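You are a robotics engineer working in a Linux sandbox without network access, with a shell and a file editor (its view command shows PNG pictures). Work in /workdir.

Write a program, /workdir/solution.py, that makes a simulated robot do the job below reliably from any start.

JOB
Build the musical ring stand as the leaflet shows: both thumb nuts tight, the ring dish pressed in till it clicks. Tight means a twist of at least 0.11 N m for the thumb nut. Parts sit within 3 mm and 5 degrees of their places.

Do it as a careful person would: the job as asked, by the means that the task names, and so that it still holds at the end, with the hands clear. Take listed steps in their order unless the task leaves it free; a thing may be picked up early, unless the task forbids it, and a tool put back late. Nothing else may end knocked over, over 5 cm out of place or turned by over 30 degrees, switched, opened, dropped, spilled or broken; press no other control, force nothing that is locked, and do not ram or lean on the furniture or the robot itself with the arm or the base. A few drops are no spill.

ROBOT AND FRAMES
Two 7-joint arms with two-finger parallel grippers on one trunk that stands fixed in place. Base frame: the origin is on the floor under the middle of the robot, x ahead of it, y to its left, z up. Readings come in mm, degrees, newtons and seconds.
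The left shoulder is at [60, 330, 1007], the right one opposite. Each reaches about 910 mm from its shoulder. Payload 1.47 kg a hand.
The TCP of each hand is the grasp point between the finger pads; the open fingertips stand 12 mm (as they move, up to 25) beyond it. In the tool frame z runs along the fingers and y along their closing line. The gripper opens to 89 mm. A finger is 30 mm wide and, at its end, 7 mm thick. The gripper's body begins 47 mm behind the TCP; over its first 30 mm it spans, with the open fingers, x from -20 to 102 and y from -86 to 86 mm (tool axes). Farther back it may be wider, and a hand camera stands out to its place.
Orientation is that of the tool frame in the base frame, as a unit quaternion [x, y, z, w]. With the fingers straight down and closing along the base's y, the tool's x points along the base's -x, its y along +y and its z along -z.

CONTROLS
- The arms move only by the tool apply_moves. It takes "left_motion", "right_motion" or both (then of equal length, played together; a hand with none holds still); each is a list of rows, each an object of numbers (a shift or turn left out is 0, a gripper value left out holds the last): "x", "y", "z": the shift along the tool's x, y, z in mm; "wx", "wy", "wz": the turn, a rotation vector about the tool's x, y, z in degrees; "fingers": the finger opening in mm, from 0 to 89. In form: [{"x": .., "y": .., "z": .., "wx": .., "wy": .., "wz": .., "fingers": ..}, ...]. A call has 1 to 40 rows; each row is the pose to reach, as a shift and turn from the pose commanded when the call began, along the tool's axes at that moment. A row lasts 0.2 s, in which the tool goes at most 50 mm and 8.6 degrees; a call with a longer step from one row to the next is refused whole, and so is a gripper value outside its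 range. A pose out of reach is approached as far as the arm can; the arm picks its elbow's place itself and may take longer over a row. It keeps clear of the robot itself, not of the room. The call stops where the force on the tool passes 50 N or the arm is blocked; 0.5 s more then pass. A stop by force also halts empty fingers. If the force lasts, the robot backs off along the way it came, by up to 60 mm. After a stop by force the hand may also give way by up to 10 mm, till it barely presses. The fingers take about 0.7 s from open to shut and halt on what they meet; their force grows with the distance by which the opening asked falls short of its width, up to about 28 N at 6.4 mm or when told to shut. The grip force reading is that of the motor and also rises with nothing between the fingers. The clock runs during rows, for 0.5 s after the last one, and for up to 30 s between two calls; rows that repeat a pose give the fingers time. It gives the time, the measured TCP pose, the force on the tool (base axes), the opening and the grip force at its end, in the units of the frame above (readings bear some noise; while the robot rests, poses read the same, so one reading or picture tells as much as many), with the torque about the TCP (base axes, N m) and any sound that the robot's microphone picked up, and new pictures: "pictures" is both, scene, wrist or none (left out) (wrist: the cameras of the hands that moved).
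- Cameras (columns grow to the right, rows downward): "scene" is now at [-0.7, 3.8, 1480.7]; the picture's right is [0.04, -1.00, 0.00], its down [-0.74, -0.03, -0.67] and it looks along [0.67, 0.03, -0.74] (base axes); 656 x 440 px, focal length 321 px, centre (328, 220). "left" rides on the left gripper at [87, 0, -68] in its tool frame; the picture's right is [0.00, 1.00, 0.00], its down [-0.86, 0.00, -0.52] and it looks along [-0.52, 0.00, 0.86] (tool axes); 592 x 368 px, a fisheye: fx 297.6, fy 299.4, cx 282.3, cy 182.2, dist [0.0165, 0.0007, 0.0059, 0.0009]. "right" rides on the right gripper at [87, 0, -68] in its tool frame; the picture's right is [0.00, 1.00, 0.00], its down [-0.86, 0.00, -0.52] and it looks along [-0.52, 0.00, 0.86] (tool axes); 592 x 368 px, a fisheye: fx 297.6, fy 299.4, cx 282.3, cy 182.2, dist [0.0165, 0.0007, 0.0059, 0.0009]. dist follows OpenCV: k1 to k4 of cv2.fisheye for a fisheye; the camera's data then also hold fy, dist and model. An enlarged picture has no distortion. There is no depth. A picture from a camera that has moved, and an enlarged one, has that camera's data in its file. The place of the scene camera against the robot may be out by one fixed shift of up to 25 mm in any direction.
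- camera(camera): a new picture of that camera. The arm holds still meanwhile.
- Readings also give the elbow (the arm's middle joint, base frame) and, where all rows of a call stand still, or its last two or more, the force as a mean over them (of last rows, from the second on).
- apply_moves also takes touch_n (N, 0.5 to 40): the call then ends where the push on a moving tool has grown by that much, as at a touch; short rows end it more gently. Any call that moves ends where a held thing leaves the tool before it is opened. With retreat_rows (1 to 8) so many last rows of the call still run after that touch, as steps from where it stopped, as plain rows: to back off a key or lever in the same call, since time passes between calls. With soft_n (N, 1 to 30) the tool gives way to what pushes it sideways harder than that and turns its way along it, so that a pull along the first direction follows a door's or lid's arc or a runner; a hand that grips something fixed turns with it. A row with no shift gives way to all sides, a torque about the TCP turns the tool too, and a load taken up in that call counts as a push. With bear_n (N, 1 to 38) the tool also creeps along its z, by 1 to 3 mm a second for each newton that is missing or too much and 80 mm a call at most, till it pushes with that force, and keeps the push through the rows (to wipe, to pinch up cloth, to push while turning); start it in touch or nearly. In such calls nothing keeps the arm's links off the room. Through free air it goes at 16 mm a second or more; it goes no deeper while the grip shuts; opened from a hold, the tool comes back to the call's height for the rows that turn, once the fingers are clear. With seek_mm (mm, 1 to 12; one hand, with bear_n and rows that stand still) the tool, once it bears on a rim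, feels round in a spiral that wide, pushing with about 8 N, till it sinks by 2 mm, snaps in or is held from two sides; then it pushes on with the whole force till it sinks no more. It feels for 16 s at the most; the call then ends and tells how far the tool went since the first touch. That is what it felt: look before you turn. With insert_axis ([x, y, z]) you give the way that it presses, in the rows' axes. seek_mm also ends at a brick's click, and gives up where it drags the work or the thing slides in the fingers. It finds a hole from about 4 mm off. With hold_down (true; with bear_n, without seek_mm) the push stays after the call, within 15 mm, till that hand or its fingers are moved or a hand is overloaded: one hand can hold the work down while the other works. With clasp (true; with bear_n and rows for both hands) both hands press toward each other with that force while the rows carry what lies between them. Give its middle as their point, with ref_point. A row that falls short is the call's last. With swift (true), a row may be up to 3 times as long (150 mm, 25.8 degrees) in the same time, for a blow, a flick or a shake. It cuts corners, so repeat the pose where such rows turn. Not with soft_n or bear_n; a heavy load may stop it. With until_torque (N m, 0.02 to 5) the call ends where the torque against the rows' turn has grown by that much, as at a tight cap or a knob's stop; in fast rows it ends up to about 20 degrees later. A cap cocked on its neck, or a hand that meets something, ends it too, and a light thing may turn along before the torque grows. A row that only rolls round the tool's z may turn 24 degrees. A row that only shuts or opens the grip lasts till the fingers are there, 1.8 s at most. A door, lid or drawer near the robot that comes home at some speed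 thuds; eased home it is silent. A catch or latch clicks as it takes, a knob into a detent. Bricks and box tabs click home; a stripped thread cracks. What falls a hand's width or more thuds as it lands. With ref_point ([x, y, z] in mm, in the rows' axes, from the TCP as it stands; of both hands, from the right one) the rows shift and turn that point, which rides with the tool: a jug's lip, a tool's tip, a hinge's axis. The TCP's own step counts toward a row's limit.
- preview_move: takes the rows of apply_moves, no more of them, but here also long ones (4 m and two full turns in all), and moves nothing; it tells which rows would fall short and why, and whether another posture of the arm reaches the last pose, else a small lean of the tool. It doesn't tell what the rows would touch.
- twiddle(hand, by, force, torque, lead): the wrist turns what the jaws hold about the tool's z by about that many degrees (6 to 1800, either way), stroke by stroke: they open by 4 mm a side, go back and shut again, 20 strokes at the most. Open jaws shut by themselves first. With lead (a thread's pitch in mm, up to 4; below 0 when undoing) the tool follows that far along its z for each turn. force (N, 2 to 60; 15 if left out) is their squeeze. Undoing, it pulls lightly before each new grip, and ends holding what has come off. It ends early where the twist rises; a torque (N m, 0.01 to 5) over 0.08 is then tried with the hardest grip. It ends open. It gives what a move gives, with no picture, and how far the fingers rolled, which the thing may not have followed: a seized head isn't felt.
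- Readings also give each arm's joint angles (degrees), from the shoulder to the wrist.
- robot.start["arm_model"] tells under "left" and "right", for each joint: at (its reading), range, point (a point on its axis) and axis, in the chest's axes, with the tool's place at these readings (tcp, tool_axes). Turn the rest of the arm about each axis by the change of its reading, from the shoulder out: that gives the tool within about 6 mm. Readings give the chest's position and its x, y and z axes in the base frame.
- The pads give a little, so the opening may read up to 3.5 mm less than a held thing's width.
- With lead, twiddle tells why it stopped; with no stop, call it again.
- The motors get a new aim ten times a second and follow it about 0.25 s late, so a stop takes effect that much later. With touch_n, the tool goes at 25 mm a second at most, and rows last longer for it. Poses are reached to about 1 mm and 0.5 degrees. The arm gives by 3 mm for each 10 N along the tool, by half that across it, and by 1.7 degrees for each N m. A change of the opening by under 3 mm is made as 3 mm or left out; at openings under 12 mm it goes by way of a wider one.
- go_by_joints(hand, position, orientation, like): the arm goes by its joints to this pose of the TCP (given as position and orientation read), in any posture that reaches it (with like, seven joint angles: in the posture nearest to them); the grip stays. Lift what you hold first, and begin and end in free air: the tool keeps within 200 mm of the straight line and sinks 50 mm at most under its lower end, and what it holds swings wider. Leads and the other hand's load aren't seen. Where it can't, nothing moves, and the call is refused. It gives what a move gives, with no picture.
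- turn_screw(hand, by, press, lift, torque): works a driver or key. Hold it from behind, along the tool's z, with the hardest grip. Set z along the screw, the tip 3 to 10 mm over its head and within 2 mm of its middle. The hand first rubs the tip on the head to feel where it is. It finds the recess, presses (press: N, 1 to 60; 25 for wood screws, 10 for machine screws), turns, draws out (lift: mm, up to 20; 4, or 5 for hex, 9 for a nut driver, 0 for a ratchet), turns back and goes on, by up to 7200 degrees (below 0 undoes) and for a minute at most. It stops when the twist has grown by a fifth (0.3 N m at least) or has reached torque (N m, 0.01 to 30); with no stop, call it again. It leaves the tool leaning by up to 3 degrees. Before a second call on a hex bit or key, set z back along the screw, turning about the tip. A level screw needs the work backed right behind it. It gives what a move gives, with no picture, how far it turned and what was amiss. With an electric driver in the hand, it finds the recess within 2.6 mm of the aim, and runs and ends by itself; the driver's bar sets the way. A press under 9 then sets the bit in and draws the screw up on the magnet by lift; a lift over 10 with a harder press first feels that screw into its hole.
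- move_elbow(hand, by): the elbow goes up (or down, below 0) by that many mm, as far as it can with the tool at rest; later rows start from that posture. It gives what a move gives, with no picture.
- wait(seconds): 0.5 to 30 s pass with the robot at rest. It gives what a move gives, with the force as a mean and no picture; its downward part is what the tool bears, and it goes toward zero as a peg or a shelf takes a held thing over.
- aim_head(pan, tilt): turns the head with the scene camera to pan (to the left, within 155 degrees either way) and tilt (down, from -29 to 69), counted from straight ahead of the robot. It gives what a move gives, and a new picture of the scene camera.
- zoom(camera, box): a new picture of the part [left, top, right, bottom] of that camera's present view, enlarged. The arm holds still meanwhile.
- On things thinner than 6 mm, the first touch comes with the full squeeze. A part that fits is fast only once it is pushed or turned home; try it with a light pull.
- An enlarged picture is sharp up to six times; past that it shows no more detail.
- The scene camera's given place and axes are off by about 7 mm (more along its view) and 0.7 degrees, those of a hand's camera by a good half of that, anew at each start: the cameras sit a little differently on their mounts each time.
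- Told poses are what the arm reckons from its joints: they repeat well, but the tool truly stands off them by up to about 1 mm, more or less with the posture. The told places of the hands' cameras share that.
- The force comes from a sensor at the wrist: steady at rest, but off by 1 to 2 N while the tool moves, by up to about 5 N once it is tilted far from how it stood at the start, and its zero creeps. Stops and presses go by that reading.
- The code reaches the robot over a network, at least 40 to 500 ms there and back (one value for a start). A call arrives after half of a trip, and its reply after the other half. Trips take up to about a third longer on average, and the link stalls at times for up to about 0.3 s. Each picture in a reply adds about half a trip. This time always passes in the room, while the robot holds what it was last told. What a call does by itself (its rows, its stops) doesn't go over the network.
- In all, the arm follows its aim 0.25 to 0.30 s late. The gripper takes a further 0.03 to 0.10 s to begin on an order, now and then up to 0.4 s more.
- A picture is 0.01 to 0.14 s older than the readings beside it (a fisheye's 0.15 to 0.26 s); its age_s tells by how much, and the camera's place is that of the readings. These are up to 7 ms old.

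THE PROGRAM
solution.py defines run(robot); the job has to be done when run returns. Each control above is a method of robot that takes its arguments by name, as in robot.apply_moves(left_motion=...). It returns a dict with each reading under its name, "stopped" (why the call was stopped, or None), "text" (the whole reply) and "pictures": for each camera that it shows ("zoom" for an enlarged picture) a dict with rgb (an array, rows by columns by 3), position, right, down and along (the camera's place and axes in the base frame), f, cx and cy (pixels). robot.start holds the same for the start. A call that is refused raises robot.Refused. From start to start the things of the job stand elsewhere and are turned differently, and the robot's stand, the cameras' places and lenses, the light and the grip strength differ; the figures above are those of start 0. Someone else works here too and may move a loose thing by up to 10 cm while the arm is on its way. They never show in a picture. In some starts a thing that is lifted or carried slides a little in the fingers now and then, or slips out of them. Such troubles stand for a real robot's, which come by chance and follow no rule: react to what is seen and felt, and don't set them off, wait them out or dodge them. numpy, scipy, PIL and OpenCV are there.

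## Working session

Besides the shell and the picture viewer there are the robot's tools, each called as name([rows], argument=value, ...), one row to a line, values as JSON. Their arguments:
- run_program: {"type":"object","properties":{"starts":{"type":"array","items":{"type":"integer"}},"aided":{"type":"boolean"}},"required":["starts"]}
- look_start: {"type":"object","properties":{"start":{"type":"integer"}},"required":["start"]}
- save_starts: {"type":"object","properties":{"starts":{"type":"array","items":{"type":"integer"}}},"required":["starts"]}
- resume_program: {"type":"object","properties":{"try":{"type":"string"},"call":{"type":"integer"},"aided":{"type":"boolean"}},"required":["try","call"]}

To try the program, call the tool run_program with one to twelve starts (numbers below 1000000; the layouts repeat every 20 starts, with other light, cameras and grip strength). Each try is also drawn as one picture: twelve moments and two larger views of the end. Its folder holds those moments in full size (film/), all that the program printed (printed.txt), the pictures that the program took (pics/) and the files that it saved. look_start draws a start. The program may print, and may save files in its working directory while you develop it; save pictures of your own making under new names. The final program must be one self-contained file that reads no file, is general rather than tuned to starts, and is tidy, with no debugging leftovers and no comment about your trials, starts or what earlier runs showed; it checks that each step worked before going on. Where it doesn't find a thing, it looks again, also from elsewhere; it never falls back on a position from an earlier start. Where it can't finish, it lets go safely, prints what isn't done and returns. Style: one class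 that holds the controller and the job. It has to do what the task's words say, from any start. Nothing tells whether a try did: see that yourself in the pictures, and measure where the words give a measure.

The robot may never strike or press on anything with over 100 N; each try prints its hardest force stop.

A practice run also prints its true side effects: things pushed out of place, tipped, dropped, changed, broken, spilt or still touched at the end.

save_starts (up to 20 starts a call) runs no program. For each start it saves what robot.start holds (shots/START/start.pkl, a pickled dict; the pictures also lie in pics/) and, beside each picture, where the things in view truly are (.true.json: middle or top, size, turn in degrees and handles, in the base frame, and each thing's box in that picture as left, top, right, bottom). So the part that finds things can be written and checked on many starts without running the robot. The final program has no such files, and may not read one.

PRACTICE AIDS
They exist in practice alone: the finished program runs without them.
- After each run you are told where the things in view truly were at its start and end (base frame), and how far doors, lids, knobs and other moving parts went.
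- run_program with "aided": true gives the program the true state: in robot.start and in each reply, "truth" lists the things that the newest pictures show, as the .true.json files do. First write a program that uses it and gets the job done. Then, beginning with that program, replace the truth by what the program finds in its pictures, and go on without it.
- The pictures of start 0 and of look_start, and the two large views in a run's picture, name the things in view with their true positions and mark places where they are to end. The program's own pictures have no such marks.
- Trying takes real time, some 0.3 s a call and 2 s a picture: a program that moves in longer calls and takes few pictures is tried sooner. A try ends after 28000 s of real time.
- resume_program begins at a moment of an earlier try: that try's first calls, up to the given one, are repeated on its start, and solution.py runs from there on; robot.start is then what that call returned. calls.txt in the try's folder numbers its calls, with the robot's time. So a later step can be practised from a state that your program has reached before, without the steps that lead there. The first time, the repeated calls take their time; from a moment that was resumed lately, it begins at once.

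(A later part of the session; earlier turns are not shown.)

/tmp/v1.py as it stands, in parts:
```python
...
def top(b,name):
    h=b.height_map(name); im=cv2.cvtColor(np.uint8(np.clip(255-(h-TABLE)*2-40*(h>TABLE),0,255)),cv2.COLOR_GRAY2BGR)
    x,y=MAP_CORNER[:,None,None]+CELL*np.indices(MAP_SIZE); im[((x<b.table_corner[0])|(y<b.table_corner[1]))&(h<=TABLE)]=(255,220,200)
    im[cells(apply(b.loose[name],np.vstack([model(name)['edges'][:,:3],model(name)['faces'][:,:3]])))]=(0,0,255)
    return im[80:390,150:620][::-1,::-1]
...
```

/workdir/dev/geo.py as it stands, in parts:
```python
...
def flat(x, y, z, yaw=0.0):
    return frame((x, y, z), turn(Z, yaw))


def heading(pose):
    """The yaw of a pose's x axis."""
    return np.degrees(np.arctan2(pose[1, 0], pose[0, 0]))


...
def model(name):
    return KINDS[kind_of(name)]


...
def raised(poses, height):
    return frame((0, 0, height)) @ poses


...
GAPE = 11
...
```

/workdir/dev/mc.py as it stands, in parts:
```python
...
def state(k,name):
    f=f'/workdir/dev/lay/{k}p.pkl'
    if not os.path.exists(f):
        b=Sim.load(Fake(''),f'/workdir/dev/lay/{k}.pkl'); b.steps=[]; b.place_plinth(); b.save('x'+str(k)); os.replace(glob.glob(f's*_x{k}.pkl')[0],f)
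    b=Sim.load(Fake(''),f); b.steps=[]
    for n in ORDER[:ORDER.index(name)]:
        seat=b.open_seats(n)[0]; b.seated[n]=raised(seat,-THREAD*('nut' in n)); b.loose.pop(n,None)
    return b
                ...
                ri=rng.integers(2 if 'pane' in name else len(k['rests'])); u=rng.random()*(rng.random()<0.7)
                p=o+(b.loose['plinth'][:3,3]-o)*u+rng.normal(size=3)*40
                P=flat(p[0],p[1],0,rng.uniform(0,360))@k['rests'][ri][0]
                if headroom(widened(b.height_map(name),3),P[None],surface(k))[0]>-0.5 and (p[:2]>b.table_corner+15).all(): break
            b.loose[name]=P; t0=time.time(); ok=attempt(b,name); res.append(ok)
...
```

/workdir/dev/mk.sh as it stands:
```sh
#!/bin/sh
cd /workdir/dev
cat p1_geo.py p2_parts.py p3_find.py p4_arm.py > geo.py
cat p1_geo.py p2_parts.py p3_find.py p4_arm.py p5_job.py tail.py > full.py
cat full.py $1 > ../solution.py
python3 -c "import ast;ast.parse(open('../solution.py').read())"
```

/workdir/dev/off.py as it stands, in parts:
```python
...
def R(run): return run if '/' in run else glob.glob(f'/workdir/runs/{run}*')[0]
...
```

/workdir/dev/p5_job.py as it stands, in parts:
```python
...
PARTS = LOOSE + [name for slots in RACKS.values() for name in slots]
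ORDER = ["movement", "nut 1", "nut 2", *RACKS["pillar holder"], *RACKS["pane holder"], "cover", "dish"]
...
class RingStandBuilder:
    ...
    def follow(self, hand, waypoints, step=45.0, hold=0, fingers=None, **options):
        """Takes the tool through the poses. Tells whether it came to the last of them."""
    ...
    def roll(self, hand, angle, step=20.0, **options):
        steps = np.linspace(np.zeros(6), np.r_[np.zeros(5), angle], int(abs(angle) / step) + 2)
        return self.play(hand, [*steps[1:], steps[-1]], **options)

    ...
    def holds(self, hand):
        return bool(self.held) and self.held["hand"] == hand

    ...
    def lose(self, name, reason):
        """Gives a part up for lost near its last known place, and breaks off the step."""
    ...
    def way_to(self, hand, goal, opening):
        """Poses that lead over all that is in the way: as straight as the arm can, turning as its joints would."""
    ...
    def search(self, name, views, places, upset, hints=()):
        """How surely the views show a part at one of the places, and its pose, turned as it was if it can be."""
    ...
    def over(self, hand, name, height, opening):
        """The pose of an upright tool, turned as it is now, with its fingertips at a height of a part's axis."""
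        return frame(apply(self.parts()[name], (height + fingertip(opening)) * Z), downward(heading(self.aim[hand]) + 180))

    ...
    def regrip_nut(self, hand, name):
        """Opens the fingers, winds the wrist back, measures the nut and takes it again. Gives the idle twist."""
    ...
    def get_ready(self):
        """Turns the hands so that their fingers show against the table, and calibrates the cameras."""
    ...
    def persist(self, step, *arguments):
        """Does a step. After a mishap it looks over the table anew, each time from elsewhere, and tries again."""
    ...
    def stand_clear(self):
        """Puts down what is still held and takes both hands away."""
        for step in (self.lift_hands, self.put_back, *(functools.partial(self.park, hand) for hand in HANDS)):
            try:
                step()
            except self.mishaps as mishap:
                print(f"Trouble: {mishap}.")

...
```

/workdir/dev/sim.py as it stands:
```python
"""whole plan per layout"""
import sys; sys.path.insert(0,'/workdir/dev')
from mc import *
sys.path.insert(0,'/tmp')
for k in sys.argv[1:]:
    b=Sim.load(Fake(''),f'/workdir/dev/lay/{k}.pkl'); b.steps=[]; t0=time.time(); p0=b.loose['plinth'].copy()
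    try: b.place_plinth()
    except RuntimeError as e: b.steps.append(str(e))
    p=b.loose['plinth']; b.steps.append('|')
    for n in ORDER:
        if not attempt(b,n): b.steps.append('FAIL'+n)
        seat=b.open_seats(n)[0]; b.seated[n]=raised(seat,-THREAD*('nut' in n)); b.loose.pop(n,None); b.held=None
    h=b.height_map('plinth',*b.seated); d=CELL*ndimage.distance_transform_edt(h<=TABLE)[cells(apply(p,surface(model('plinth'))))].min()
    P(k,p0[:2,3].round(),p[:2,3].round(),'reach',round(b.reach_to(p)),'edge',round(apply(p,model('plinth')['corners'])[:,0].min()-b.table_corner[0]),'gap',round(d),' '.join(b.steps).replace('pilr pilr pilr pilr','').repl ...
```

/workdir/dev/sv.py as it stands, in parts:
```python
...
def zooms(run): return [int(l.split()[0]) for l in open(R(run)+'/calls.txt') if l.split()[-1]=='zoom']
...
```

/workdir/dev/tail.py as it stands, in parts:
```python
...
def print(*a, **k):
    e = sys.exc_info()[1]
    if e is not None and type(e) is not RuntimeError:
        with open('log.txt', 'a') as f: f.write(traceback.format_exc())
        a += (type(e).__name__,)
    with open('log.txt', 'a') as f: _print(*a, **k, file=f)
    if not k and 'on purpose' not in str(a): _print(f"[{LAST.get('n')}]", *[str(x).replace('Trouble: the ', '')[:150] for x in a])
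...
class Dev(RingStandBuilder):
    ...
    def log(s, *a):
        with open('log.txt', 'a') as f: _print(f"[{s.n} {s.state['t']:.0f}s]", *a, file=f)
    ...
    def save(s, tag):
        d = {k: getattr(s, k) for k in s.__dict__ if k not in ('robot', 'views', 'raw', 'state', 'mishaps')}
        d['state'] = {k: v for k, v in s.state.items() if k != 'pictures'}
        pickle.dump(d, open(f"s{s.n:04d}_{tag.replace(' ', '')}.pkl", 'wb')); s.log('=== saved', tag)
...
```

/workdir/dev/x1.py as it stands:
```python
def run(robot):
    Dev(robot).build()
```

```bash
cd /workdir; cat dev/p3_find.py
```

```text
SIGHTS = np.array([(np.sqrt(1 - z * z) * np.cos(2.4 * k), np.sqrt(1 - z * z) * np.sin(2.4 * k), z)
                   for k, z in enumerate(np.linspace(-0.997, 0.997, 320))])


def unexplained(view, margin):
    """A mask of the picture: what lies more than the margin (pixels) from all that is known to be in it."""
    mask = np.ones(view["image"].shape[:2], np.uint8)
    for shape, pose, _ in view["screens"]:
        for corners in shape["solids"]:
            if apply(inv(view["camera"]) @ pose, corners)[:, 2].min() < 5:
                continue
            outline = cv2.convexHull(np.clip(project(view, apply(pose, corners)), -5000, 5000).astype(np.int32))
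            cv2.fillConvexPoly(mask, outline, 0)
            cv2.polylines(mask, [outline], True, 0, 2 * margin)
    return mask > 0


def outlines(view):
    """The picture's edges: the shares of each that run upright and level, and their product."""
    across, down = (cv2.Sobel(view["image"], cv2.CV_32F, dx, 1 - dx, scale=0.125) for dx in (1, 0))
    tensor = np.stack([(across * across).sum(axis=2), (down * down).sum(axis=2), (across * down).sum(axis=2)])
    whole = tensor[0] + tensor[1] + 1e-6
    return tensor / whole * np.clip(np.sqrt(whole) / 3 - 1, 0, 1)


def novelty(view, open_table):
    """The view without the edges and colours of known things, nor those that lie beyond the open table."""
    clear = unexplained({**view, "screens": view["hands"]}, 4)
    mask = clear.astype(np.uint8)
    for shape, pose, _ in view["screens"][len(view["hands"]):]:
        radius = round(3 * view["f"] / norm(pose[:3, 3] - view["camera"][:3, 3]))
        for pixel in visible_edges(shape, pose, {**view, "screens": []})[1]:
            cv2.circle(mask, pixel.round().astype(int).tolist(), radius, 0, -1)
    rows, columns = np.indices(mask.shape)
    mask = np.float32(mask * open_table(on_level(view, np.c_[columns.ravel(), rows.ravel()], TABLE)).reshape(mask.shape))
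    clear = np.pad(np.float32(clear[2:-2, 2:-2]), 2)[None]
    return {**view, "mask": mask, "clear": clear, "colours": view["colours"] * mask, "edge maps": {}}


def camera_facing(kind, sight):
    """A view of a part, in its own frame, from a direction and with nothing in the way."""
    return {"camera": frame(kind["middle"] + 400 * sight, Rotation.align_vectors([-sight], [Z])[0].as_matrix()),
            "f": 400, "centre": 300, "image": np.empty((600, 600, 0)), "screens": []}


def surround(kind, camera, points, normals):
    """Points just outside a part's outline, beside its edge points; all is in the part's frame."""
    eye, aside = camera[:3, 3], 3 * normals @ camera[:3, :2].T
    beside = np.vstack([points + aside, points - aside])
    return beside[~hidden(eye + 3 * (beside - eye), eye, kind["hulls"], 1.5)]


def sketch(kind, index):
    """Samples of what shows of a part from one of the sights: edges, coloured faces and what surrounds it."""
    if index not in kind["sketches"]:
        view = camera_facing(kind, SIGHTS[index])
        points, _, normals = visible_edges(kind, np.eye(4), view)
        spots, colours = visible_faces(kind, np.eye(4), view)
        beside = surround(kind, view["camera"], points, normals)
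        groups = (np.c_[points, normals @ view["camera"][:3, :2].T], np.c_[spots, np.outer(colours, X)], np.c_[beside, beside])
        kind["sketches"][index] = np.float32(np.vstack([rows[np.linspace(0, len(rows) - 1, count).astype(int)]
                                                        for rows, count in zip(groups, (64, 24, 24))]))
    return kind["sketches"][index]


def appraise(kind, poses, views, slack):
    """How well the views suit a part at each of many poses, to within the slack (mm)."""
    sums, counts = np.zeros((2, len(poses), 112), np.float32)
    middles = poses[:, :3, :3] @ kind["middle"] + poses[:, :3, 3]
    for view in views:
        shown = (np.abs(project(view, middles) - view["centre"]) < view["centre"] + 30).all(axis=1)
        if not shown.any():
            continue
        local = np.float32(inv(view["camera"]) @ poses[shown])
        sights = ((view["camera"][:3, 3] - middles[shown])[:, None] @ poses[shown, :3, :3])[:, 0]
        indices, which = np.unique((sights @ SIGHTS.T).argmax(axis=1), return_inverse=True)
        rows = np.array([sketch(kind, index) for index in indices])[which]
        back = np.ascontiguousarray(local[:, :3, :3].transpose(0, 2, 1))
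        points, normals = rows[..., :3] @ back + local[:, None, :3, 3], rows[:, :64, 3:] @ back
        pixels = np.float32(view["centre"]) + np.float32(view["f"]) * points[..., :2] / points[..., 2:]
        layers = np.rint(np.arctan2(normals[..., 1], normals[..., 0]) * np.float32(8 / np.pi)).astype(int) % 8
        edges = look_up(edge_maps(view, slack, middles[shown].mean(axis=0)), layers, pixels[:, :64])
        inside = look_up(view["colours"], rows[:, 64:88, 3].astype(int), pixels[:, 64:88])
        outside = np.maximum(0, look_up(view["colours"], kind["colour"], pixels[:, 88:]))
        clear = look_up(view["clear"], 0, pixels)
        sums[shown] += np.hstack([edges, 0.5 * inside, -0.7 * outside]) * clear
        counts[shown] += clear
    return (np.add.reduceat(sums, (0, 64, 88), axis=1) / (np.add.reduceat(counts, (0, 64, 88), axis=1) + (24, 9, 9))).sum(axis=1)


def guesses(kind, views, places, upset, chance, count=40000):
    """Random poses of a part at some of the places, most of them where the views show something new."""
    evidence, weights = np.zeros(len(places)), np.full(len(places), 1e-3)
    for view in views:
        signs = edge_maps(view, 1, places.mean(axis=0)).max(axis=0) + 2 * (view["colours"][kind["colour"]] > 0.5)
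        blur = kind["size"] / 4 * view["f"] / norm(places.mean(axis=0) - view["camera"][:3, 3])
        pixels = project(view, places)
        weight = look_up(view["clear"], 0, pixels)
        evidence += weight * np.log(look_up(cv2.GaussianBlur(np.float32(signs), (0, 0), blur)[None], 0, pixels) + 0.01)
        weights += weight
    odds = np.exp(3 * evidence / weights) * np.minimum(weights, 1) ** 3
    middles = chance.choice(places, count, p=odds / odds.sum()) + chance.uniform(-2.5, 2.5, (count, 3))
    rests = np.array([rest for rest, _ in kind["rests"]])[chance.integers(len(kind["rests"]), size=count)]
    leans = chance.choice((0, 15, 120), (count, 1)) * upset
    turns = (Rotation.from_rotvec(np.outer(chance.uniform(0, 360, count), Z), True)
             * Rotation.from_rotvec(chance.normal(size=(count, 3)) * leans, True))
    middles[:, 2] = np.where(leans[:, 0] > 0, middles[:, 2], rests[:, 2] @ np.r_[kind["middle"], 1])
    poses = np.tile(np.eye(4), (count, 1, 1))
    poses[:, :3, :3] = turns.as_matrix() @ rests[:, :3, :3]
    poses[:, :3, 3] = middles - poses[:, :3, :3] @ kind["middle"]
    return poses


def variations(kind, poses, slack, upset, chance):
    """The poses, each shifted a little and turned about one of its points; now and then it is slid or turned far."""
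    count, reach = len(poses), norm(kind["corners"] - kind["middle"], axis=1).max()
    pivots = np.where(chance.random((count, 1)) < 0.5, kind["middle"], chance.choice(kind["edges"][:, :3], count))
    pivots = (poses[:, :3, :3] @ pivots[..., None])[..., 0] + poses[:, :3, 3]
    tipped = upset & (chance.random(count) < 0.7)
    steps = chance.normal(size=(count, 6)) * slack * np.repeat((1, 70 / reach), 3) * (chance.random((count, 6)) < 0.5)
    own_axes = poses[np.arange(count), :3, chance.integers(3, size=count)]
    steps[:, :3] += own_axes * chance.normal(size=(count, 1)) * reach / 6 * (chance.random((count, 1)) < 0.2)
    steps[~tipped, 2:5] = 0
    axes = np.where(tipped[:, None], own_axes, Z)
    far = np.where(chance.random(count) < 0.5, chance.choice((-90, 90, 180), count), chance.normal(size=count) * 30)
    turns = Rotation.from_rotvec(steps[:, 3:] + axes * (far * (chance.random(count) < 0.25))[:, None], True).as_matrix()
    change = np.tile(np.eye(4), (count, 1, 1))
    change[:, :3, :3], change[:, :3, 3] = turns, steps[:, :3] + pivots - (turns @ pivots[..., None])[..., 0]
    return change @ poses


def distinct(kind, poses, size):
    """The poses but for those that are much like an earlier one, going by the part's middle and its spread."""
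    spread = np.cov(kind["faces"][:, :3].T)
    turns = poses[:, :3, :3]
    lean = turns @ (kind["faces"][:, :3].mean(axis=0) - kind["middle"])
    marks = np.c_[turns @ kind["middle"] + poses[:, :3, 3], 3 * lean,
                  (turns @ spread @ turns.transpose(0, 2, 1)).reshape(-1, 9) / np.sqrt(np.trace(spread))]
    apart, kept = distance_matrix(marks, marks) > size, []
    for k in range(len(poses)):
        if apart[k, kept].all():
            kept.append(k)
    return poses[kept]


def candidates(kind, views, places, upset):
    """A few poses of a part, resting or (if it may be upset) any at all, that suit what is new in the views."""
    chance, outline = np.random.default_rng(0), kind["corners"][ConvexHull(kind["corners"]).vertices]

    def judged(poses, slack):
        poses[:, 2, 3] += np.maximum(0, TABLE - 2 - (poses[:, 2, :3] @ outline.T + poses[:, 2, 3:]).min(axis=1))
        return np.concatenate([appraise(kind, some, views, slack) for some in np.array_split(poses, len(poses) // 2000 + 1)])

    slacks = np.geomspace(np.clip(kind["size"] / 12, 2.5, 7), 1.2, 4)
    poses = guesses(kind, views, places, upset, chance, 50000 if upset else 15000)
    scores, rounds = judged(poses, slacks[0]), 5 if upset else 2
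    for slack, count in zip(np.repeat(slacks, rounds), np.geomspace(200, 5, 4 * rounds).astype(int)):
        seeds = distinct(kind, poses[np.argsort(-scores)[:1000]], kind["size"] / 6)[:count]
        trials = variations(kind, np.repeat(seeds, 1000 * rounds // count, axis=0), slack, upset, chance)
        trials = trials.reshape(len(seeds), -1, 4, 4)
        trials[:, 0] = seeds
        scores = judged(trials.reshape(-1, 4, 4), slack).reshape(len(seeds), -1)
        poses, scores = trials[np.arange(len(seeds)), scores.argmax(axis=1)], scores.max(axis=1)
    return list(poses)


def likeness(kind, pose, view, share):
    """How surely a view shows a part at a fitted pose (1 or more is sure), and how much of the part it shows."""
    camera = inv(pose) @ view["camera"]
    sight = camera[:3, 3] - kind["middle"]
    points, _, normals = visible_edges(kind, pose, view)
    whole = visible_edges(kind, np.eye(4), camera_facing(kind, sight / norm(sight)))[0]
    sureness = share + 0.4 * colour_agreement(kind, pose, view)
    if "new colours" in view and len(points):
        beside = project(view, apply(pose, surround(kind, camera, points, normals)))
        sureness -= 0.6 * np.maximum(0, look_up(view["new colours"], kind["colour"], beside)).sum() / (len(beside) + 1)
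    return sureness, len(points) / len(whole)


def verify(kind, pose, views, spread):
    """How surely the views together show a part near a pose, and the pose fitted to them."""
    pose = fit(kind, pose, views, spread, 3, frame(apply(pose, kind["middle"])))[0]
    singles = [(view, *fit(kind, pose, [view], (1, 1, 1, 0, 0, 0), 2)) for view in views]
    sureness, showing = np.transpose([likeness(kind, single, view, share) for view, single, share in singles])
    return sureness @ showing / max(showing.sum(), 0.8), pose


def recognise(kind, views, open_table, places, upset, hints=()):
    """The pose of a part, at one of the places or near one of the hints, that the views show most surely."""
    fresh = [novelty(view, open_table) for view in views]
    poses = candidates(kind, fresh, places, upset)
    views = [{**view, "new colours": new["colours"]} for view, new in zip(views, fresh)]
    results = [verify(kind, pose, views, (3, 3, 3, 4, 4, 4) if upset else (3, 3, 0.5, 0, 0, 4)) for pose in poses]
    results += [verify(kind, pose, views, (1.5, 1.5, 2, 1.5, 1.5, 1.5)) for pose in hints]
    return max(results, key=lambda result: result[0])


def righted(kind, pose):
    """The twin of a pose that stands most upright; made exact if it is near a way of resting on the table."""
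    pose = max(pose @ kind["twins"], key=lambda twin: twin[2, 2] - 0.1 * twin[2, 0])
    for (rest, _), twin in itertools.product(kind["rests"], pose @ kind["twins"]):
        change = twin @ inv(rest)
        level = flat(*apply(twin, kind["middle"])[:2], 0, heading(change)) @ rest
        if change[2, 2] > np.cos(np.radians(4)) and abs(apply(twin, kind["middle"])[2] - apply(rest, kind["middle"])[2]) < 4:
            return level
    return pose


def is_resting(kind, pose):
    return any((np.abs(pose[2] - rest[2]) < (0.001, 0.001, 0.001, 3)).all() for rest, _ in kind["rests"])


def table_edge(views, axis, positions, span):
    """The first position (along x or y) where a straight edge runs over the whole span of the other axis."""
    along = np.linspace(*span, 80)
    layers = [(cv2.dilate(outlines(view)[1 - axis], np.ones((3, 3))), unexplained(view, 3)) for view in views]
    for position, slant in itertools.product(positions, (0, -0.01, 0.01, -0.025, 0.025, -0.04, 0.04)):
        line = np.full((len(along), 3), TABLE)
        line[:, axis], line[:, 1 - axis] = position + slant * (along - along.mean()), along
        met = []
        for view, (edges, free) in zip(views, layers):
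            column, row = np.rint(project(view, line)).astype(int).T
            inside = (np.minimum(column, row) >= 0) & (column < free.shape[1]) & (row < free.shape[0])
            met += list(edges[row[inside], column[inside]][free[row[inside], column[inside]]])
        if len(met) > 30 and np.mean(met) > 0.7:
            return line[:, axis].max()
    return None
```

```bash
cd /workdir/dev; python3 - <<'E'
s=open('sv.py').read()
s=s.replace("""    n=int(re.search(r'\\[(\\d+) \\d+s\\]\\s+(survey|detect|hunt)',open(R(run)+'/log.txt').read()).group(1))
    ns=[z for z in zooms(run) if z<=n][-4:]; vs=[]""","""    n=int(re.findall(r'\\[(\\d+) \\d+s\\] cal ',open(R(run)+'/log.txt').read())[-1])
    ns=[z for z in zooms(run) if z>n][:4]; vs=[]""")
open('sv.py','w').write(s)
E
rm lay/13p.pkl; export OPENBLAS_NUM_THREADS=1; sh mk.sh x1.py; python3 sv.py 030_start113 030_start110 2>&1 | tail -5
```

```text
030_start113 pli 1.37/1 cov 1.35/1 pan 1.21/2 pil 1.37/1 mov 1.17/1 nut 1.20/1 nut 1.15/1 dis 1.01/2 [] [ 362. -316.] 0 0 -1 0 10 7 10 8 0 0 8 8 12 12 11 12 22s
030_start110 pli 1.35/1 cov 1.34/1 pan 1.30/1 pil 1.36/1098 mov 1.19/2 nut 1.19/1 nut 1.15/2 dis 1.06/1 [] [ 462. -466.] 1 1 0 0 7 7 12 11 12 12 12 12 0 0 5 6 23s
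```

```bash
cd /workdir/dev; cat /tmp/v1.py; export OPENBLAS_NUM_THREADS=1; (timeout 560 python3 mc.py 11 10 "long pane 1" > /tmp/m1.txt 2>&1 &); timeout 560 python3 mc.py 12 10 "short pane 1" > /tmp/m2.txt 2>&1; cat /tmp/m1.txt /tmp/m2.txt
```

```text
import sys; sys.path.insert(0,'/workdir/dev')
from mc import *
def top(b,name):
    h=b.height_map(name); im=cv2.cvtColor(np.uint8(np.clip(255-(h-TABLE)*2-40*(h>TABLE),0,255)),cv2.COLOR_GRAY2BGR)
    x,y=MAP_CORNER[:,None,None]+CELL*np.indices(MAP_SIZE); im[((x<b.table_corner[0])|(y<b.table_corner[1]))&(h<=TABLE)]=(255,220,200)
    im[cells(apply(b.loose[name],np.vstack([model(name)['edges'][:,:3],model(name)['faces'][:,:3]])))]=(0,0,255)
    return im[80:390,150:620][::-1,::-1]
if __name__=='__main__':
    ims=[]
    for name,run,ri,p,yaw in [('pillar 3','025_start3',0,(658,-175),94),('pillar 3','023_start17',0,(551,-166),-38),('pillar 3','025_start3',0,(586,-102),164),('pillar 3','023_start17',0,(522,-48),28),('short pane 2','025_start3',0,(588,72),-171),('dish','025_start5',1,(663,-69),-149-180),('dish','025_start8',1,(627,54),-72),('movement','025_start7',0,(839,-139),152),('dish','025_start5',1,(663,-69),-149)]:
        b=state(run,name); b.loose[name]=flat(*p,0,yaw)@model(name)['rests'][ri][0]; ims.append(top(b,name))
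    cv2.imwrite('/tmp/m.png',np.vstack([np.hstack(ims[i:i+3]) for i in (0,3,6)]))
 long pane 1 10 rest 1 [652. 132.] 54 lonl lonr lonr 15
 long pane 1 2 rest 1 [663. 300.] -124 lonl lonl 6
 long pane 1 14 rest 0 [704. 114.] 95 lonl lonl lonr 11
 long pane 1 3 rest 0 [451. 234.] 48 lonl lonr 6
 long pane 1 10 rest 0 [672.  -5.] 99 drag59 lonl lonr 24
 long pane 1 15 rest 1 [629. 243.] -139 lonl lonr 6
 long pane 1 0 rest 1 [612. 153.] -48 lonl lonl 6
 long pane 1 0 rest 1 [546. 171.] -32 lonl lonl 6
 long pane 1 0 rest 0 [569. 150.] -127 lonl lonl 6
  FAIL long pane 1 7 rest 1 [590. 155.] 123  33
long pane 1 9 / 10
 short pane 1 3 rest 1 [472.  76.] 173 shor shol 13
  FAIL short pane 1 18 rest 0 [447. 183.] 30  48
 short pane 1 4 rest 1 [502. 112.] 84 shor shol 9
 short pane 1 11 rest 0 [488. 161.] 170 shol shol 10
 short pane 1 1 rest 1 [523. 175.] -154 shol shol shol 22
 short pane 1 6 rest 0 [420. 122.] 169 shor shor shol 18
 short pane 1 15 rest 0 [485. 137.] -156 shor shol 12
 short pane 1 8 rest 0 [473. 186.] 162 shol shol shol 18
 short pane 1 2 rest 0 [505. 100.] -96 shor shor shol 18
  FAIL short pane 1 7 rest 1 [630.  82.] 87  52
short pane 1 8 / 10
```

```bash
cd /workdir/dev; export OPENBLAS_NUM_THREADS=1; cat > /tmp/v2.py <<'E'
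import sys; sys.path.insert(0,'/tmp')
from v1 import *
ims=[]
for name,run,ri,p,yaw in [('long pane 1','7',1,(590,155),123),('short pane 1','18',0,(447,183),30),('short pane 1','7',1,(630,82),87),('long pane 1','6',0,(443,64),0),('short pane 1','7',0,(499,2),0),('long pane 1','10',0,(672,-5),99)]:
    b=state(run,name); r=model(name)['rests'][ri][0]; b.loose[name]=flat(*p,0,yaw-heading(r))@r; ims.append(top(b,name))
cv2.imwrite('/tmp/m.png',np.vstack([np.hstack(ims[i:i+3]) for i in (0,3)]))
E
python3 /tmp/v2.py
```

```text
(no output)
```

View /tmp/m.png

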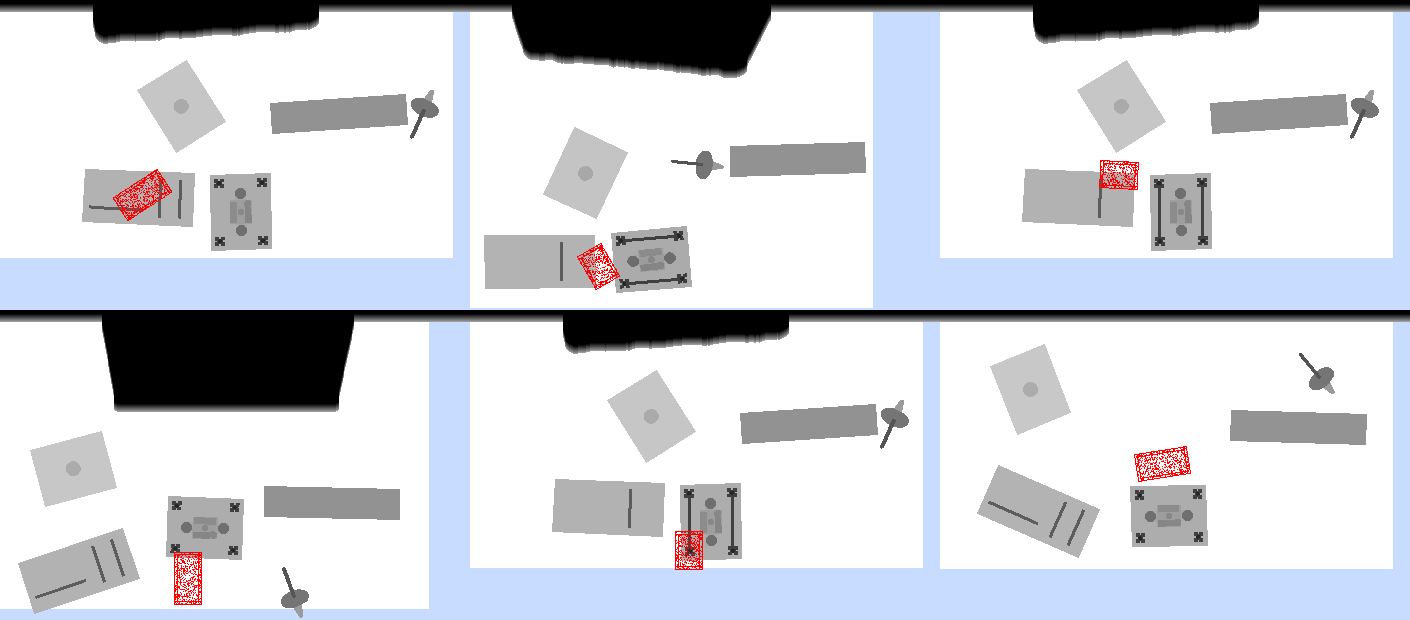

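```bash
cd /workdir/dev; cat > x4.py <<'E'
ATTEMPTS = 6
class Dropper(Dev):
    def travel(s, hand, goal, fingers=None):
        if s.holds(hand) and s.held['name'] not in s.dropped and s.rng.random() < 0.7:
            held = s.held; s.dropped.add(held['name'])
            way = s.way_to(hand, goal, round(s.state[hand + '_opening'])); way = [way[0], *way, way[-1], goal]
            k = int((len(way) - 2) * s.rng.random() ** 1.5)
            if k: s.follow(hand, way[:k])
            s.held = None
            s.follow(hand, way[k:k + 2], fingers=min(89, held['width'] + 16)); s.held = held
            s.lose(held['name'], f'was dropped on purpose at {k}/{len(way)}')
        super().travel(hand, goal, fingers)
    def screw_down(s, hand, name):
        s.travel(hand, s.over(hand, name, 40, 21), fingers=21 + GAPE)
        s.regrip_nut(hand, name); s.follow(hand, [raised(s.aim[hand], -1.7)]); s.roll(hand, 270, 15, until_torque=0.09); s.regrip_nut(hand, name)
def run(robot):
    b = Dropper(robot); b.dropped = {'plinth', 'pillar 2', 'pillar 4'}; b.rng = np.random.default_rng(int(abs(robot.start['right_position'][1]) * 10))
    try: b.get_ready(); b.persist(b.place_plinth); b.save('plinth')
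    except RuntimeError: return print('FAILED plinth')
    for n in ORDER:
        try: b.persist(b.build_in, n)
        except RuntimeError:
            print('FAILED', n); b.save('failed' + n)
            if 'pane' not in n and 'nut' not in n: break
            PARTS.remove(n)
    b.stand_clear(); print('END')
E
sed -i 's/if headroom(widened(b.height_map(name),3),P\[None\],surface(k))\[0\]>-0.5 and (p\[:2\]>b.table_corner+15).all(): break/if headroom(widened(b.height_map(name),3),P[None],surface(k))[0]>-0.5 and (p[:2]>b.table_corner+15).all(): break\n            else: continue/' mc.py; sed -i 's/rng.normal(size=3)\*40/rng.normal(size=3)*(40+_\/4)/' mc.py; sh mk.sh x4.py; cd ..; python3 -c "import solution"
```

```text
(no output)
```

run_program(starts=[19,36,20,23], aided=true)

```text
start 19: the program ran to its end; ended at 2296 s after 840 calls; force stops 0; side effects: none; picture: runs/031_start19/film.png
truly, at the start (base frame, mm): wooden plinth middle [611.0, -5.0, 757.0], turned -19.0 degrees; music movement middle [463.0, -21.0, 749.0], turned -112.0 degrees; pillar middle [637.0, -161.0, 803.0], turned -75.0 degrees; pillar middle [649.0, -206.0, 803.0], turned -75.0 degrees; pillar middle [661.0, -250.0, 803.0], turned -75.0 degrees; pillar middle [673.0, -294.0, 803.0], turned -75.0 degrees; long pane middle [572.0, 253.0, 774.0], turned -93.0 degrees; long pane middle [616.0, 251.0, 774.0], turned -93.0 degrees; short pane middle [590.0, 165.0, 774.0], turned -3.0 degrees; short pane middle [588.0, 125.0, 774.0], turned -3.0 degrees; wooden cover middle [746.0, 275.0, 751.0], turned 68.0 degrees; thumb nut middle [525.0, -118.0, 750.0], turned -173.0 degrees; thumb nut middle [455.0, -424.0, 750.0], turned 101.0 degrees; ring dish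 middle [775.0, -290.0, 773.0], turned 151.0 degrees; pane holder middle [592.0, 207.0, 749.0], turned -93.0 degrees; pillar holder middle [665.0, -267.0, 757.0], turned -75.0 degrees
truly, at the end (base frame, mm): wooden plinth middle [611.0, -5.0, 757.0], turned -19.0 degrees; music movement middle [612.0, -4.0, 770.0], turned 161.0 degrees; pillar middle [543.0, -27.0, 790.0], turned 161.0 degrees; pillar middle [652.0, -64.0, 790.0], turned 161.0 degrees; pillar middle [680.0, 17.0, 790.0], turned -19.0 degrees; pillar middle [571.0, 55.0, 790.0], turned -20.0 degrees; long pane middle [598.0, -46.0, 788.0], turned -19.0 degrees; long pane middle [627.0, 36.0, 788.0], turned -19.0 degrees; short pane middle [590.0, 165.0, 774.0], turned -3.0 degrees; short pane middle [588.0, 125.0, 774.0], turned -3.0 degrees; wooden cover middle [612.0, -5.0, 827.0], turned 161.0 degrees; thumb nut middle [646.0, -17.0, 783.0], turned 34.0 degrees; thumb nut middle [576.0, 7.0, 783.0], turned -176.0 degrees; ring dish middle [794.0, -381.0, 761.0], turned -138.0 degrees; pillar holder middle [665.0, -267.0, 757.0], turned -75.0 degrees; pane holder middle [592.0, 207.0, 749.0], turned -93.0 degrees
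[328] Trouble: found no way to handle the pillar 1.
[525] Trouble: found no way to handle the short pane 1.
[537] Trouble: found no way to handle the short pane 1.
[549] Trouble: found no way to handle the short pane 1.
[561] Trouble: found no way to handle the short pane 1.
[573] Trouble: found no way to handle the short pane 1.
[585] Trouble: found no way to handle the short pane 1.
[585] FAILED short pane 1
[585] Trouble: found no way to handle the short pane 2.
[597] Trouble: found no way to handle the short pane 2.
[609] Trouble: found no way to handle the short pane 2.
[621] Trouble: found no way to handle the short pane 2.
[633] Trouble: found no way to handle the short pane 2.
[645] Trouble: found no way to handle the short pane 2.
[645] FAILED short pane 2
[741] dish is not where it was.
[764] dish is not where it was.
[787] dish is not where it was.
[813] dish is not where it was.
[836] dish is not where it was.
[836] FAILED dish
[840] END

start 36: the program ran to its end; ended at 2764 s after 907 calls; force stops 0; side effects: none; picture: runs/031_start36/film.png
truly, at the start (base frame, mm): wooden plinth middle [620.0, 106.0, 757.0], turned 5.0 degrees; music movement middle [515.0, -239.0, 749.0], turned 121.0 degrees; pillar middle [698.0, -60.0, 803.0], turned -113.0 degrees; pillar middle [680.0, -102.0, 803.0], turned -113.0 degrees; pillar middle [662.0, -144.0, 803.0], turned -113.0 degrees; pillar middle [644.0, -187.0, 803.0], turned -113.0 degrees; long pane middle [498.0, 379.0, 774.0], turned -74.0 degrees; long pane middle [540.0, 391.0, 774.0], turned -74.0 degrees; short pane middle [543.0, 301.0, 774.0], turned 16.0 degrees; short pane middle [554.0, 262.0, 774.0], turned 16.0 degrees; wooden cover middle [705.0, 297.0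, 751.0], turned -94.0 degrees; thumb nut middle [446.0, 21.0, 750.0], turned -95.0 degrees; thumb nut middle [782.0, -224.0, 750.0], turned -16.0 degrees; ring dish middle [788.0, -98.0, 773.0], turned 109.0 degrees; pane holder middle [532.0, 341.0, 749.0], turned -74.0 degrees; pillar holder middle [654.0, -161.0, 757.0], turned -113.0 degrees
truly, at the end (base frame, mm): wooden plinth middle [555.0, -6.0, 757.0], turned 65.0 degrees; music movement middle [556.0, -7.0, 770.0], turned -115.0 degrees; pillar middle [619.0, 28.0, 789.0], turned 155.0 degrees; pillar middle [492.0, -40.0, 789.0], turned 155.0 degrees; pillar middle [542.0, 65.0, 789.0], turned 65.0 degrees; pillar middle [570.0, -77.0, 789.0], turned -27.0 degrees; long pane middle [596.0, -24.0, 788.0], turned 65.0 degrees; long pane middle [518.0, 12.0, 788.0], turned -115.0 degrees; short pane middle [543.0, 301.0, 774.0], turned 16.0 degrees; short pane middle [554.0, 262.0, 774.0], turned 16.0 degrees; wooden cover middle [556.0, -6.0, 827.0], turned -115.0 degrees; thumb nut middle [571.0, 27.0, 783.0], turned -5.0 degrees; thumb nut middle [540.0, -40.0, 783.0], turned -94.0 degrees; ring dish middle [556.0, -7.0, 829.0], turned -119.0 degrees; pane holder middle [531.0, 341.0, 749.0], turned -74.0 degrees; pillar holder middle [655.0, -161.0, 757.0], turned -113.0 degrees
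[56] movement did not come between the fingers.
[117] movement slipped out of the fingers.
[551] pillar 4 is not where it was.
[643] Trouble: found no way to handle the short pane 1.
[655] Trouble: found no way to handle the short pane 1.
[667] Trouble: found no way to handle the short pane 1.
[679] Trouble: found no way to handle the short pane 1.
[691] Trouble: found no way to handle the short pane 1.
[703] Trouble: found no way to handle the short pane 1.
[703] FAILED short pane 1
[703] Trouble: found no way to handle the short pane 2.
[715] Trouble: found no way to handle the short pane 2.
[727] Trouble: found no way to handle the short pane 2.
[739] Trouble: found no way to handle the short pane 2.
[751] Trouble: found no way to handle the short pane 2.
[763] Trouble: found no way to handle the short pane 2.
[763] FAILED short pane 2
[824] dish slipped out of the fingers.
[907] END

start 20: the program ran to its end; ended at 1885 s after 692 calls; force stops 0; side effects: none; picture: runs/031_start20/film.png
truly, at the start (base frame, mm): wooden plinth middle [706.0, 92.0, 757.0], turned 171.0 degrees; music movement middle [592.0, -237.0, 749.0], turned -149.0 degrees; pillar middle [720.0, -35.0, 803.0], turned -80.0 degrees; pillar middle [728.0, -81.0, 803.0], turned -80.0 degrees; pillar middle [736.0, -126.0, 803.0], turned -80.0 degrees; pillar middle [743.0, -171.0, 803.0], turned -80.0 degrees; long pane middle [552.0, 390.0, 774.0], turned -84.0 degrees; long pane middle [596.0, 395.0, 774.0], turned -84.0 degrees; short pane middle [583.0, 306.0, 774.0], turned 6.0 degrees; short pane middle [588.0, 266.0, 774.0], turned 6.0 degrees; wooden cover middle [742.0, 300.0, 751.0], turned -80.0 degrees; thumb nut middle [568.0, 158.0, 750.0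], turned 3.0 degrees; thumb nut middle [612.0, -40.0, 750.0], turned -69.0 degrees; ring dish middle [716.0, -313.0, 773.0], turned -139.0 degrees; pillar holder middle [739.0, -144.0, 757.0], turned -80.0 degrees; pane holder middle [579.0, 348.0, 749.0], turned -84.0 degrees
truly, at the end (base frame, mm): wooden plinth middle [545.0, 7.0, 757.0], turned -174.0 degrees; music movement middle [544.0, 8.0, 770.0], turned -174.0 degrees; pillar middle [607.0, -29.0, 789.0], turned -174.0 degrees; pillar middle [492.0, -42.0, 789.0], turned -84.0 degrees; pillar middle [483.0, 44.0, 789.0], turned -84.0 degrees; pillar middle [598.0, 56.0, 789.0], turned -174.0 degrees; long pane middle [550.0, -35.0, 788.0], turned 6.0 degrees; long pane middle [541.0, 50.0, 788.0], turned -174.0 degrees; short pane middle [583.0, 306.0, 774.0], turned 7.0 degrees; short pane middle [588.0, 266.0, 774.0], turned 7.0 degrees; wooden cover middle [545.0, 8.0, 827.0], turned 6.0 degrees; thumb nut middle [508.0, 3.0, 783.0], turned -166.0 degrees; thumb nut middle [581.0, 11.0, 783.0], turned 50.0 degrees; ring dish middle [544.0, 8.0, 829.0], turned -60.0 degrees; pane holder middle [578.0, 348.0, 749.0], turned -83.0 degrees; pillar holder middle [739.0, -144.0, 757.0], turned -80.0 degrees
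[139] movement did not come between the fingers.
[463] Trouble: found no way to handle the short pane 1.
[476] Trouble: found no way to handle the short pane 1.
[488] Trouble: found no way to handle the short pane 1.
[500] Trouble: found no way to handle the short pane 1.
[512] Trouble: found no way to handle the short pane 1.
[524] Trouble: found no way to handle the short pane 1.
[524] FAILED short pane 1
[524] Trouble: found no way to handle the short pane 2.
[536] Trouble: found no way to handle the short pane 2.
[548] Trouble: found no way to handle the short pane 2.
[560] Trouble: found no way to handle the short pane 2.
[572] Trouble: found no way to handle the short pane 2.
[584] Trouble: found no way to handle the short pane 2.
[584] FAILED short pane 2
[692] END

start 23: the program ran to its end; ended at 2456 s after 843 calls; force stops 0; side effects: none; picture: runs/031_start23/film.png
truly, at the start (base frame, mm): wooden plinth middle [781.0, 6.0, 757.0], turned 178.0 degrees; music movement middle [590.0, -62.0, 749.0], turned 177.0 degrees; pillar middle [709.0, -140.0, 803.0], turned -89.0 degrees; pillar middle [709.0, -186.0, 803.0], turned -89.0 degrees; pillar middle [710.0, -232.0, 803.0], turned -89.0 degrees; pillar middle [710.0, -278.0, 803.0], turned -89.0 degrees; long pane middle [561.0, 255.0, 774.0], turned -99.0 degrees; long pane middle [605.0, 248.0, 774.0], turned -99.0 degrees; short pane middle [569.0, 166.0, 774.0], turned -9.0 degrees; short pane middle [562.0, 127.0, 774.0], turned -9.0 degrees; wooden cover middle [758.0, 217.0, 751.0], turned -158.0 degrees; thumb nut middle [600.0, -327.0, 750.0], turned -106.0 degrees; thumb nut middle [465.0, -147.0, 750.0], turned -121.0 degrees; ring dish middle [494.0,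 -230.0, 773.0], turned 166.0 degrees; pane holder middle [575.0, 207.0, 749.0], turned -99.0 degrees
truly, at the end (base frame, mm): wooden plinth middle [543.0, -31.0, 757.0], turned 178.0 degrees; music movement middle [544.0, -31.0, 770.0], turned -2.0 degrees; pillar middle [600.0, -75.0, 789.0], turned 87.0 degrees; pillar middle [484.0, -72.0, 789.0], turned 89.0 degrees; pillar middle [603.0, 10.0, 789.0], turned -1.0 degrees; pillar middle [487.0, 14.0, 789.0], turned -2.0 degrees; long pane middle [542.0, -74.0, 788.0], turned 179.0 degrees; long pane middle [545.0, 11.0, 788.0], turned 178.0 degrees; short pane middle [568.0, 166.0, 774.0], turned -9.0 degrees; short pane middle [562.0, 127.0, 774.0], turned -9.0 degrees; wooden cover middle [544.0, -31.0, 827.0], turned -1.0 degrees; thumb nut middle [506.0, -30.0, 783.0], turned -62.0 degrees; thumb nut middle [580.0, -32.0, 783.0], turned -10.0 degrees; ring dish middle [544.0, -31.0, 829.0], turned -10.0 degrees; pane holder middle [575.0, 207.0, 749.0], turned -99.0 degrees; pillar holder middle [714.0, -250.0, 757.0], turned -87.0 degrees
[65] movement did not come between the fingers.
[130] movement slipped out of the fingers.
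[564] Trouble: found no way to handle the short pane 1.
[577] Trouble: found no way to handle the short pane 1.
[589] Trouble: found no way to handle the short pane 1.
[601] Trouble: found no way to handle the short pane 1.
[613] Trouble: found no way to handle the short pane 1.
[625] Trouble: found no way to handle the short pane 1.
[625] FAILED short pane 1
[625] Trouble: found no way to handle the short pane 2.
[637] Trouble: found no way to handle the short pane 2.
[649] Trouble: found no way to handle the short pane 2.
[661] Trouble: found no way to handle the short pane 2.
[673] Trouble: found no way to handle the short pane 2.
[685] Trouble: found no way to handle the short pane 2.
[685] FAILED short pane 2
[779] dish slipped out of the fingers.
[843] END
```

```bash
cd /workdir; grep -n "short pane" runs/031_start20/log.txt | head -8; ls runs/031_start20/*.pkl | tr '\n' ' '; cd dev; export OPENBLAS_NUM_THREADS=1; python3 sim.py 0
```

```text
126:[463 1034s] route short pane 1 None
127:[463 1034s] route short pane 1 None
128:[463 1034s] drag short pane 1 [589. 266. 774.] () 1s
129:Trouble: found no way to handle the short pane 1.
131:[476 1091s] route short pane 1 None
132:[476 1091s] route short pane 1 None
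133:[476 1091s] drag short pane 1 [589. 266. 774.] () 2s
134:Trouble: found no way to handle the short pane 1.
runs/031_start20/h0060.pkl runs/031_start20/h0130.pkl runs/031_start20/h0159.pkl runs/031_start20/h0216.pkl runs/031_start20/h0325.pkl runs/031_start20/h0648.pkl runs/031_start20/s0027_survey.pkl runs/031_start20/s0098_plinth.pkl runs/031_start20/s0180_movement.pkl runs/031_start20/s0253_nut1.pkl runs/031_start20/s0292_nut2.pkl runs/031_start20/s0348_pillar1.pkl runs/031_start20/s0369_pillar2.pkl runs/031_start20/s0394_pillar3.pkl runs/031_start20/s0416_pillar4.pkl runs/031_start20/s0440_longpane1.pkl runs/031_start20/s0463_longpane2.pkl runs/031_start20/s0524_failedshortpane1.pkl runs/031_start20/s0584_failedshortpane2.pkl runs/031_start20/s0584_precover.pkl runs/031_start20/s0615_cover.pkl runs/031_start20/s0615_predish.pkl runs/031_start20/s0648_predish.pkl runs/031_start20/s0688_dish.pkl runs/031_start20/snaps.pkl 0 [706.  94.] [544.   6.] reach 589 edge 49 gap 64 nutr plil | movr nutl nutl nutr   covl disr disr 41s
```

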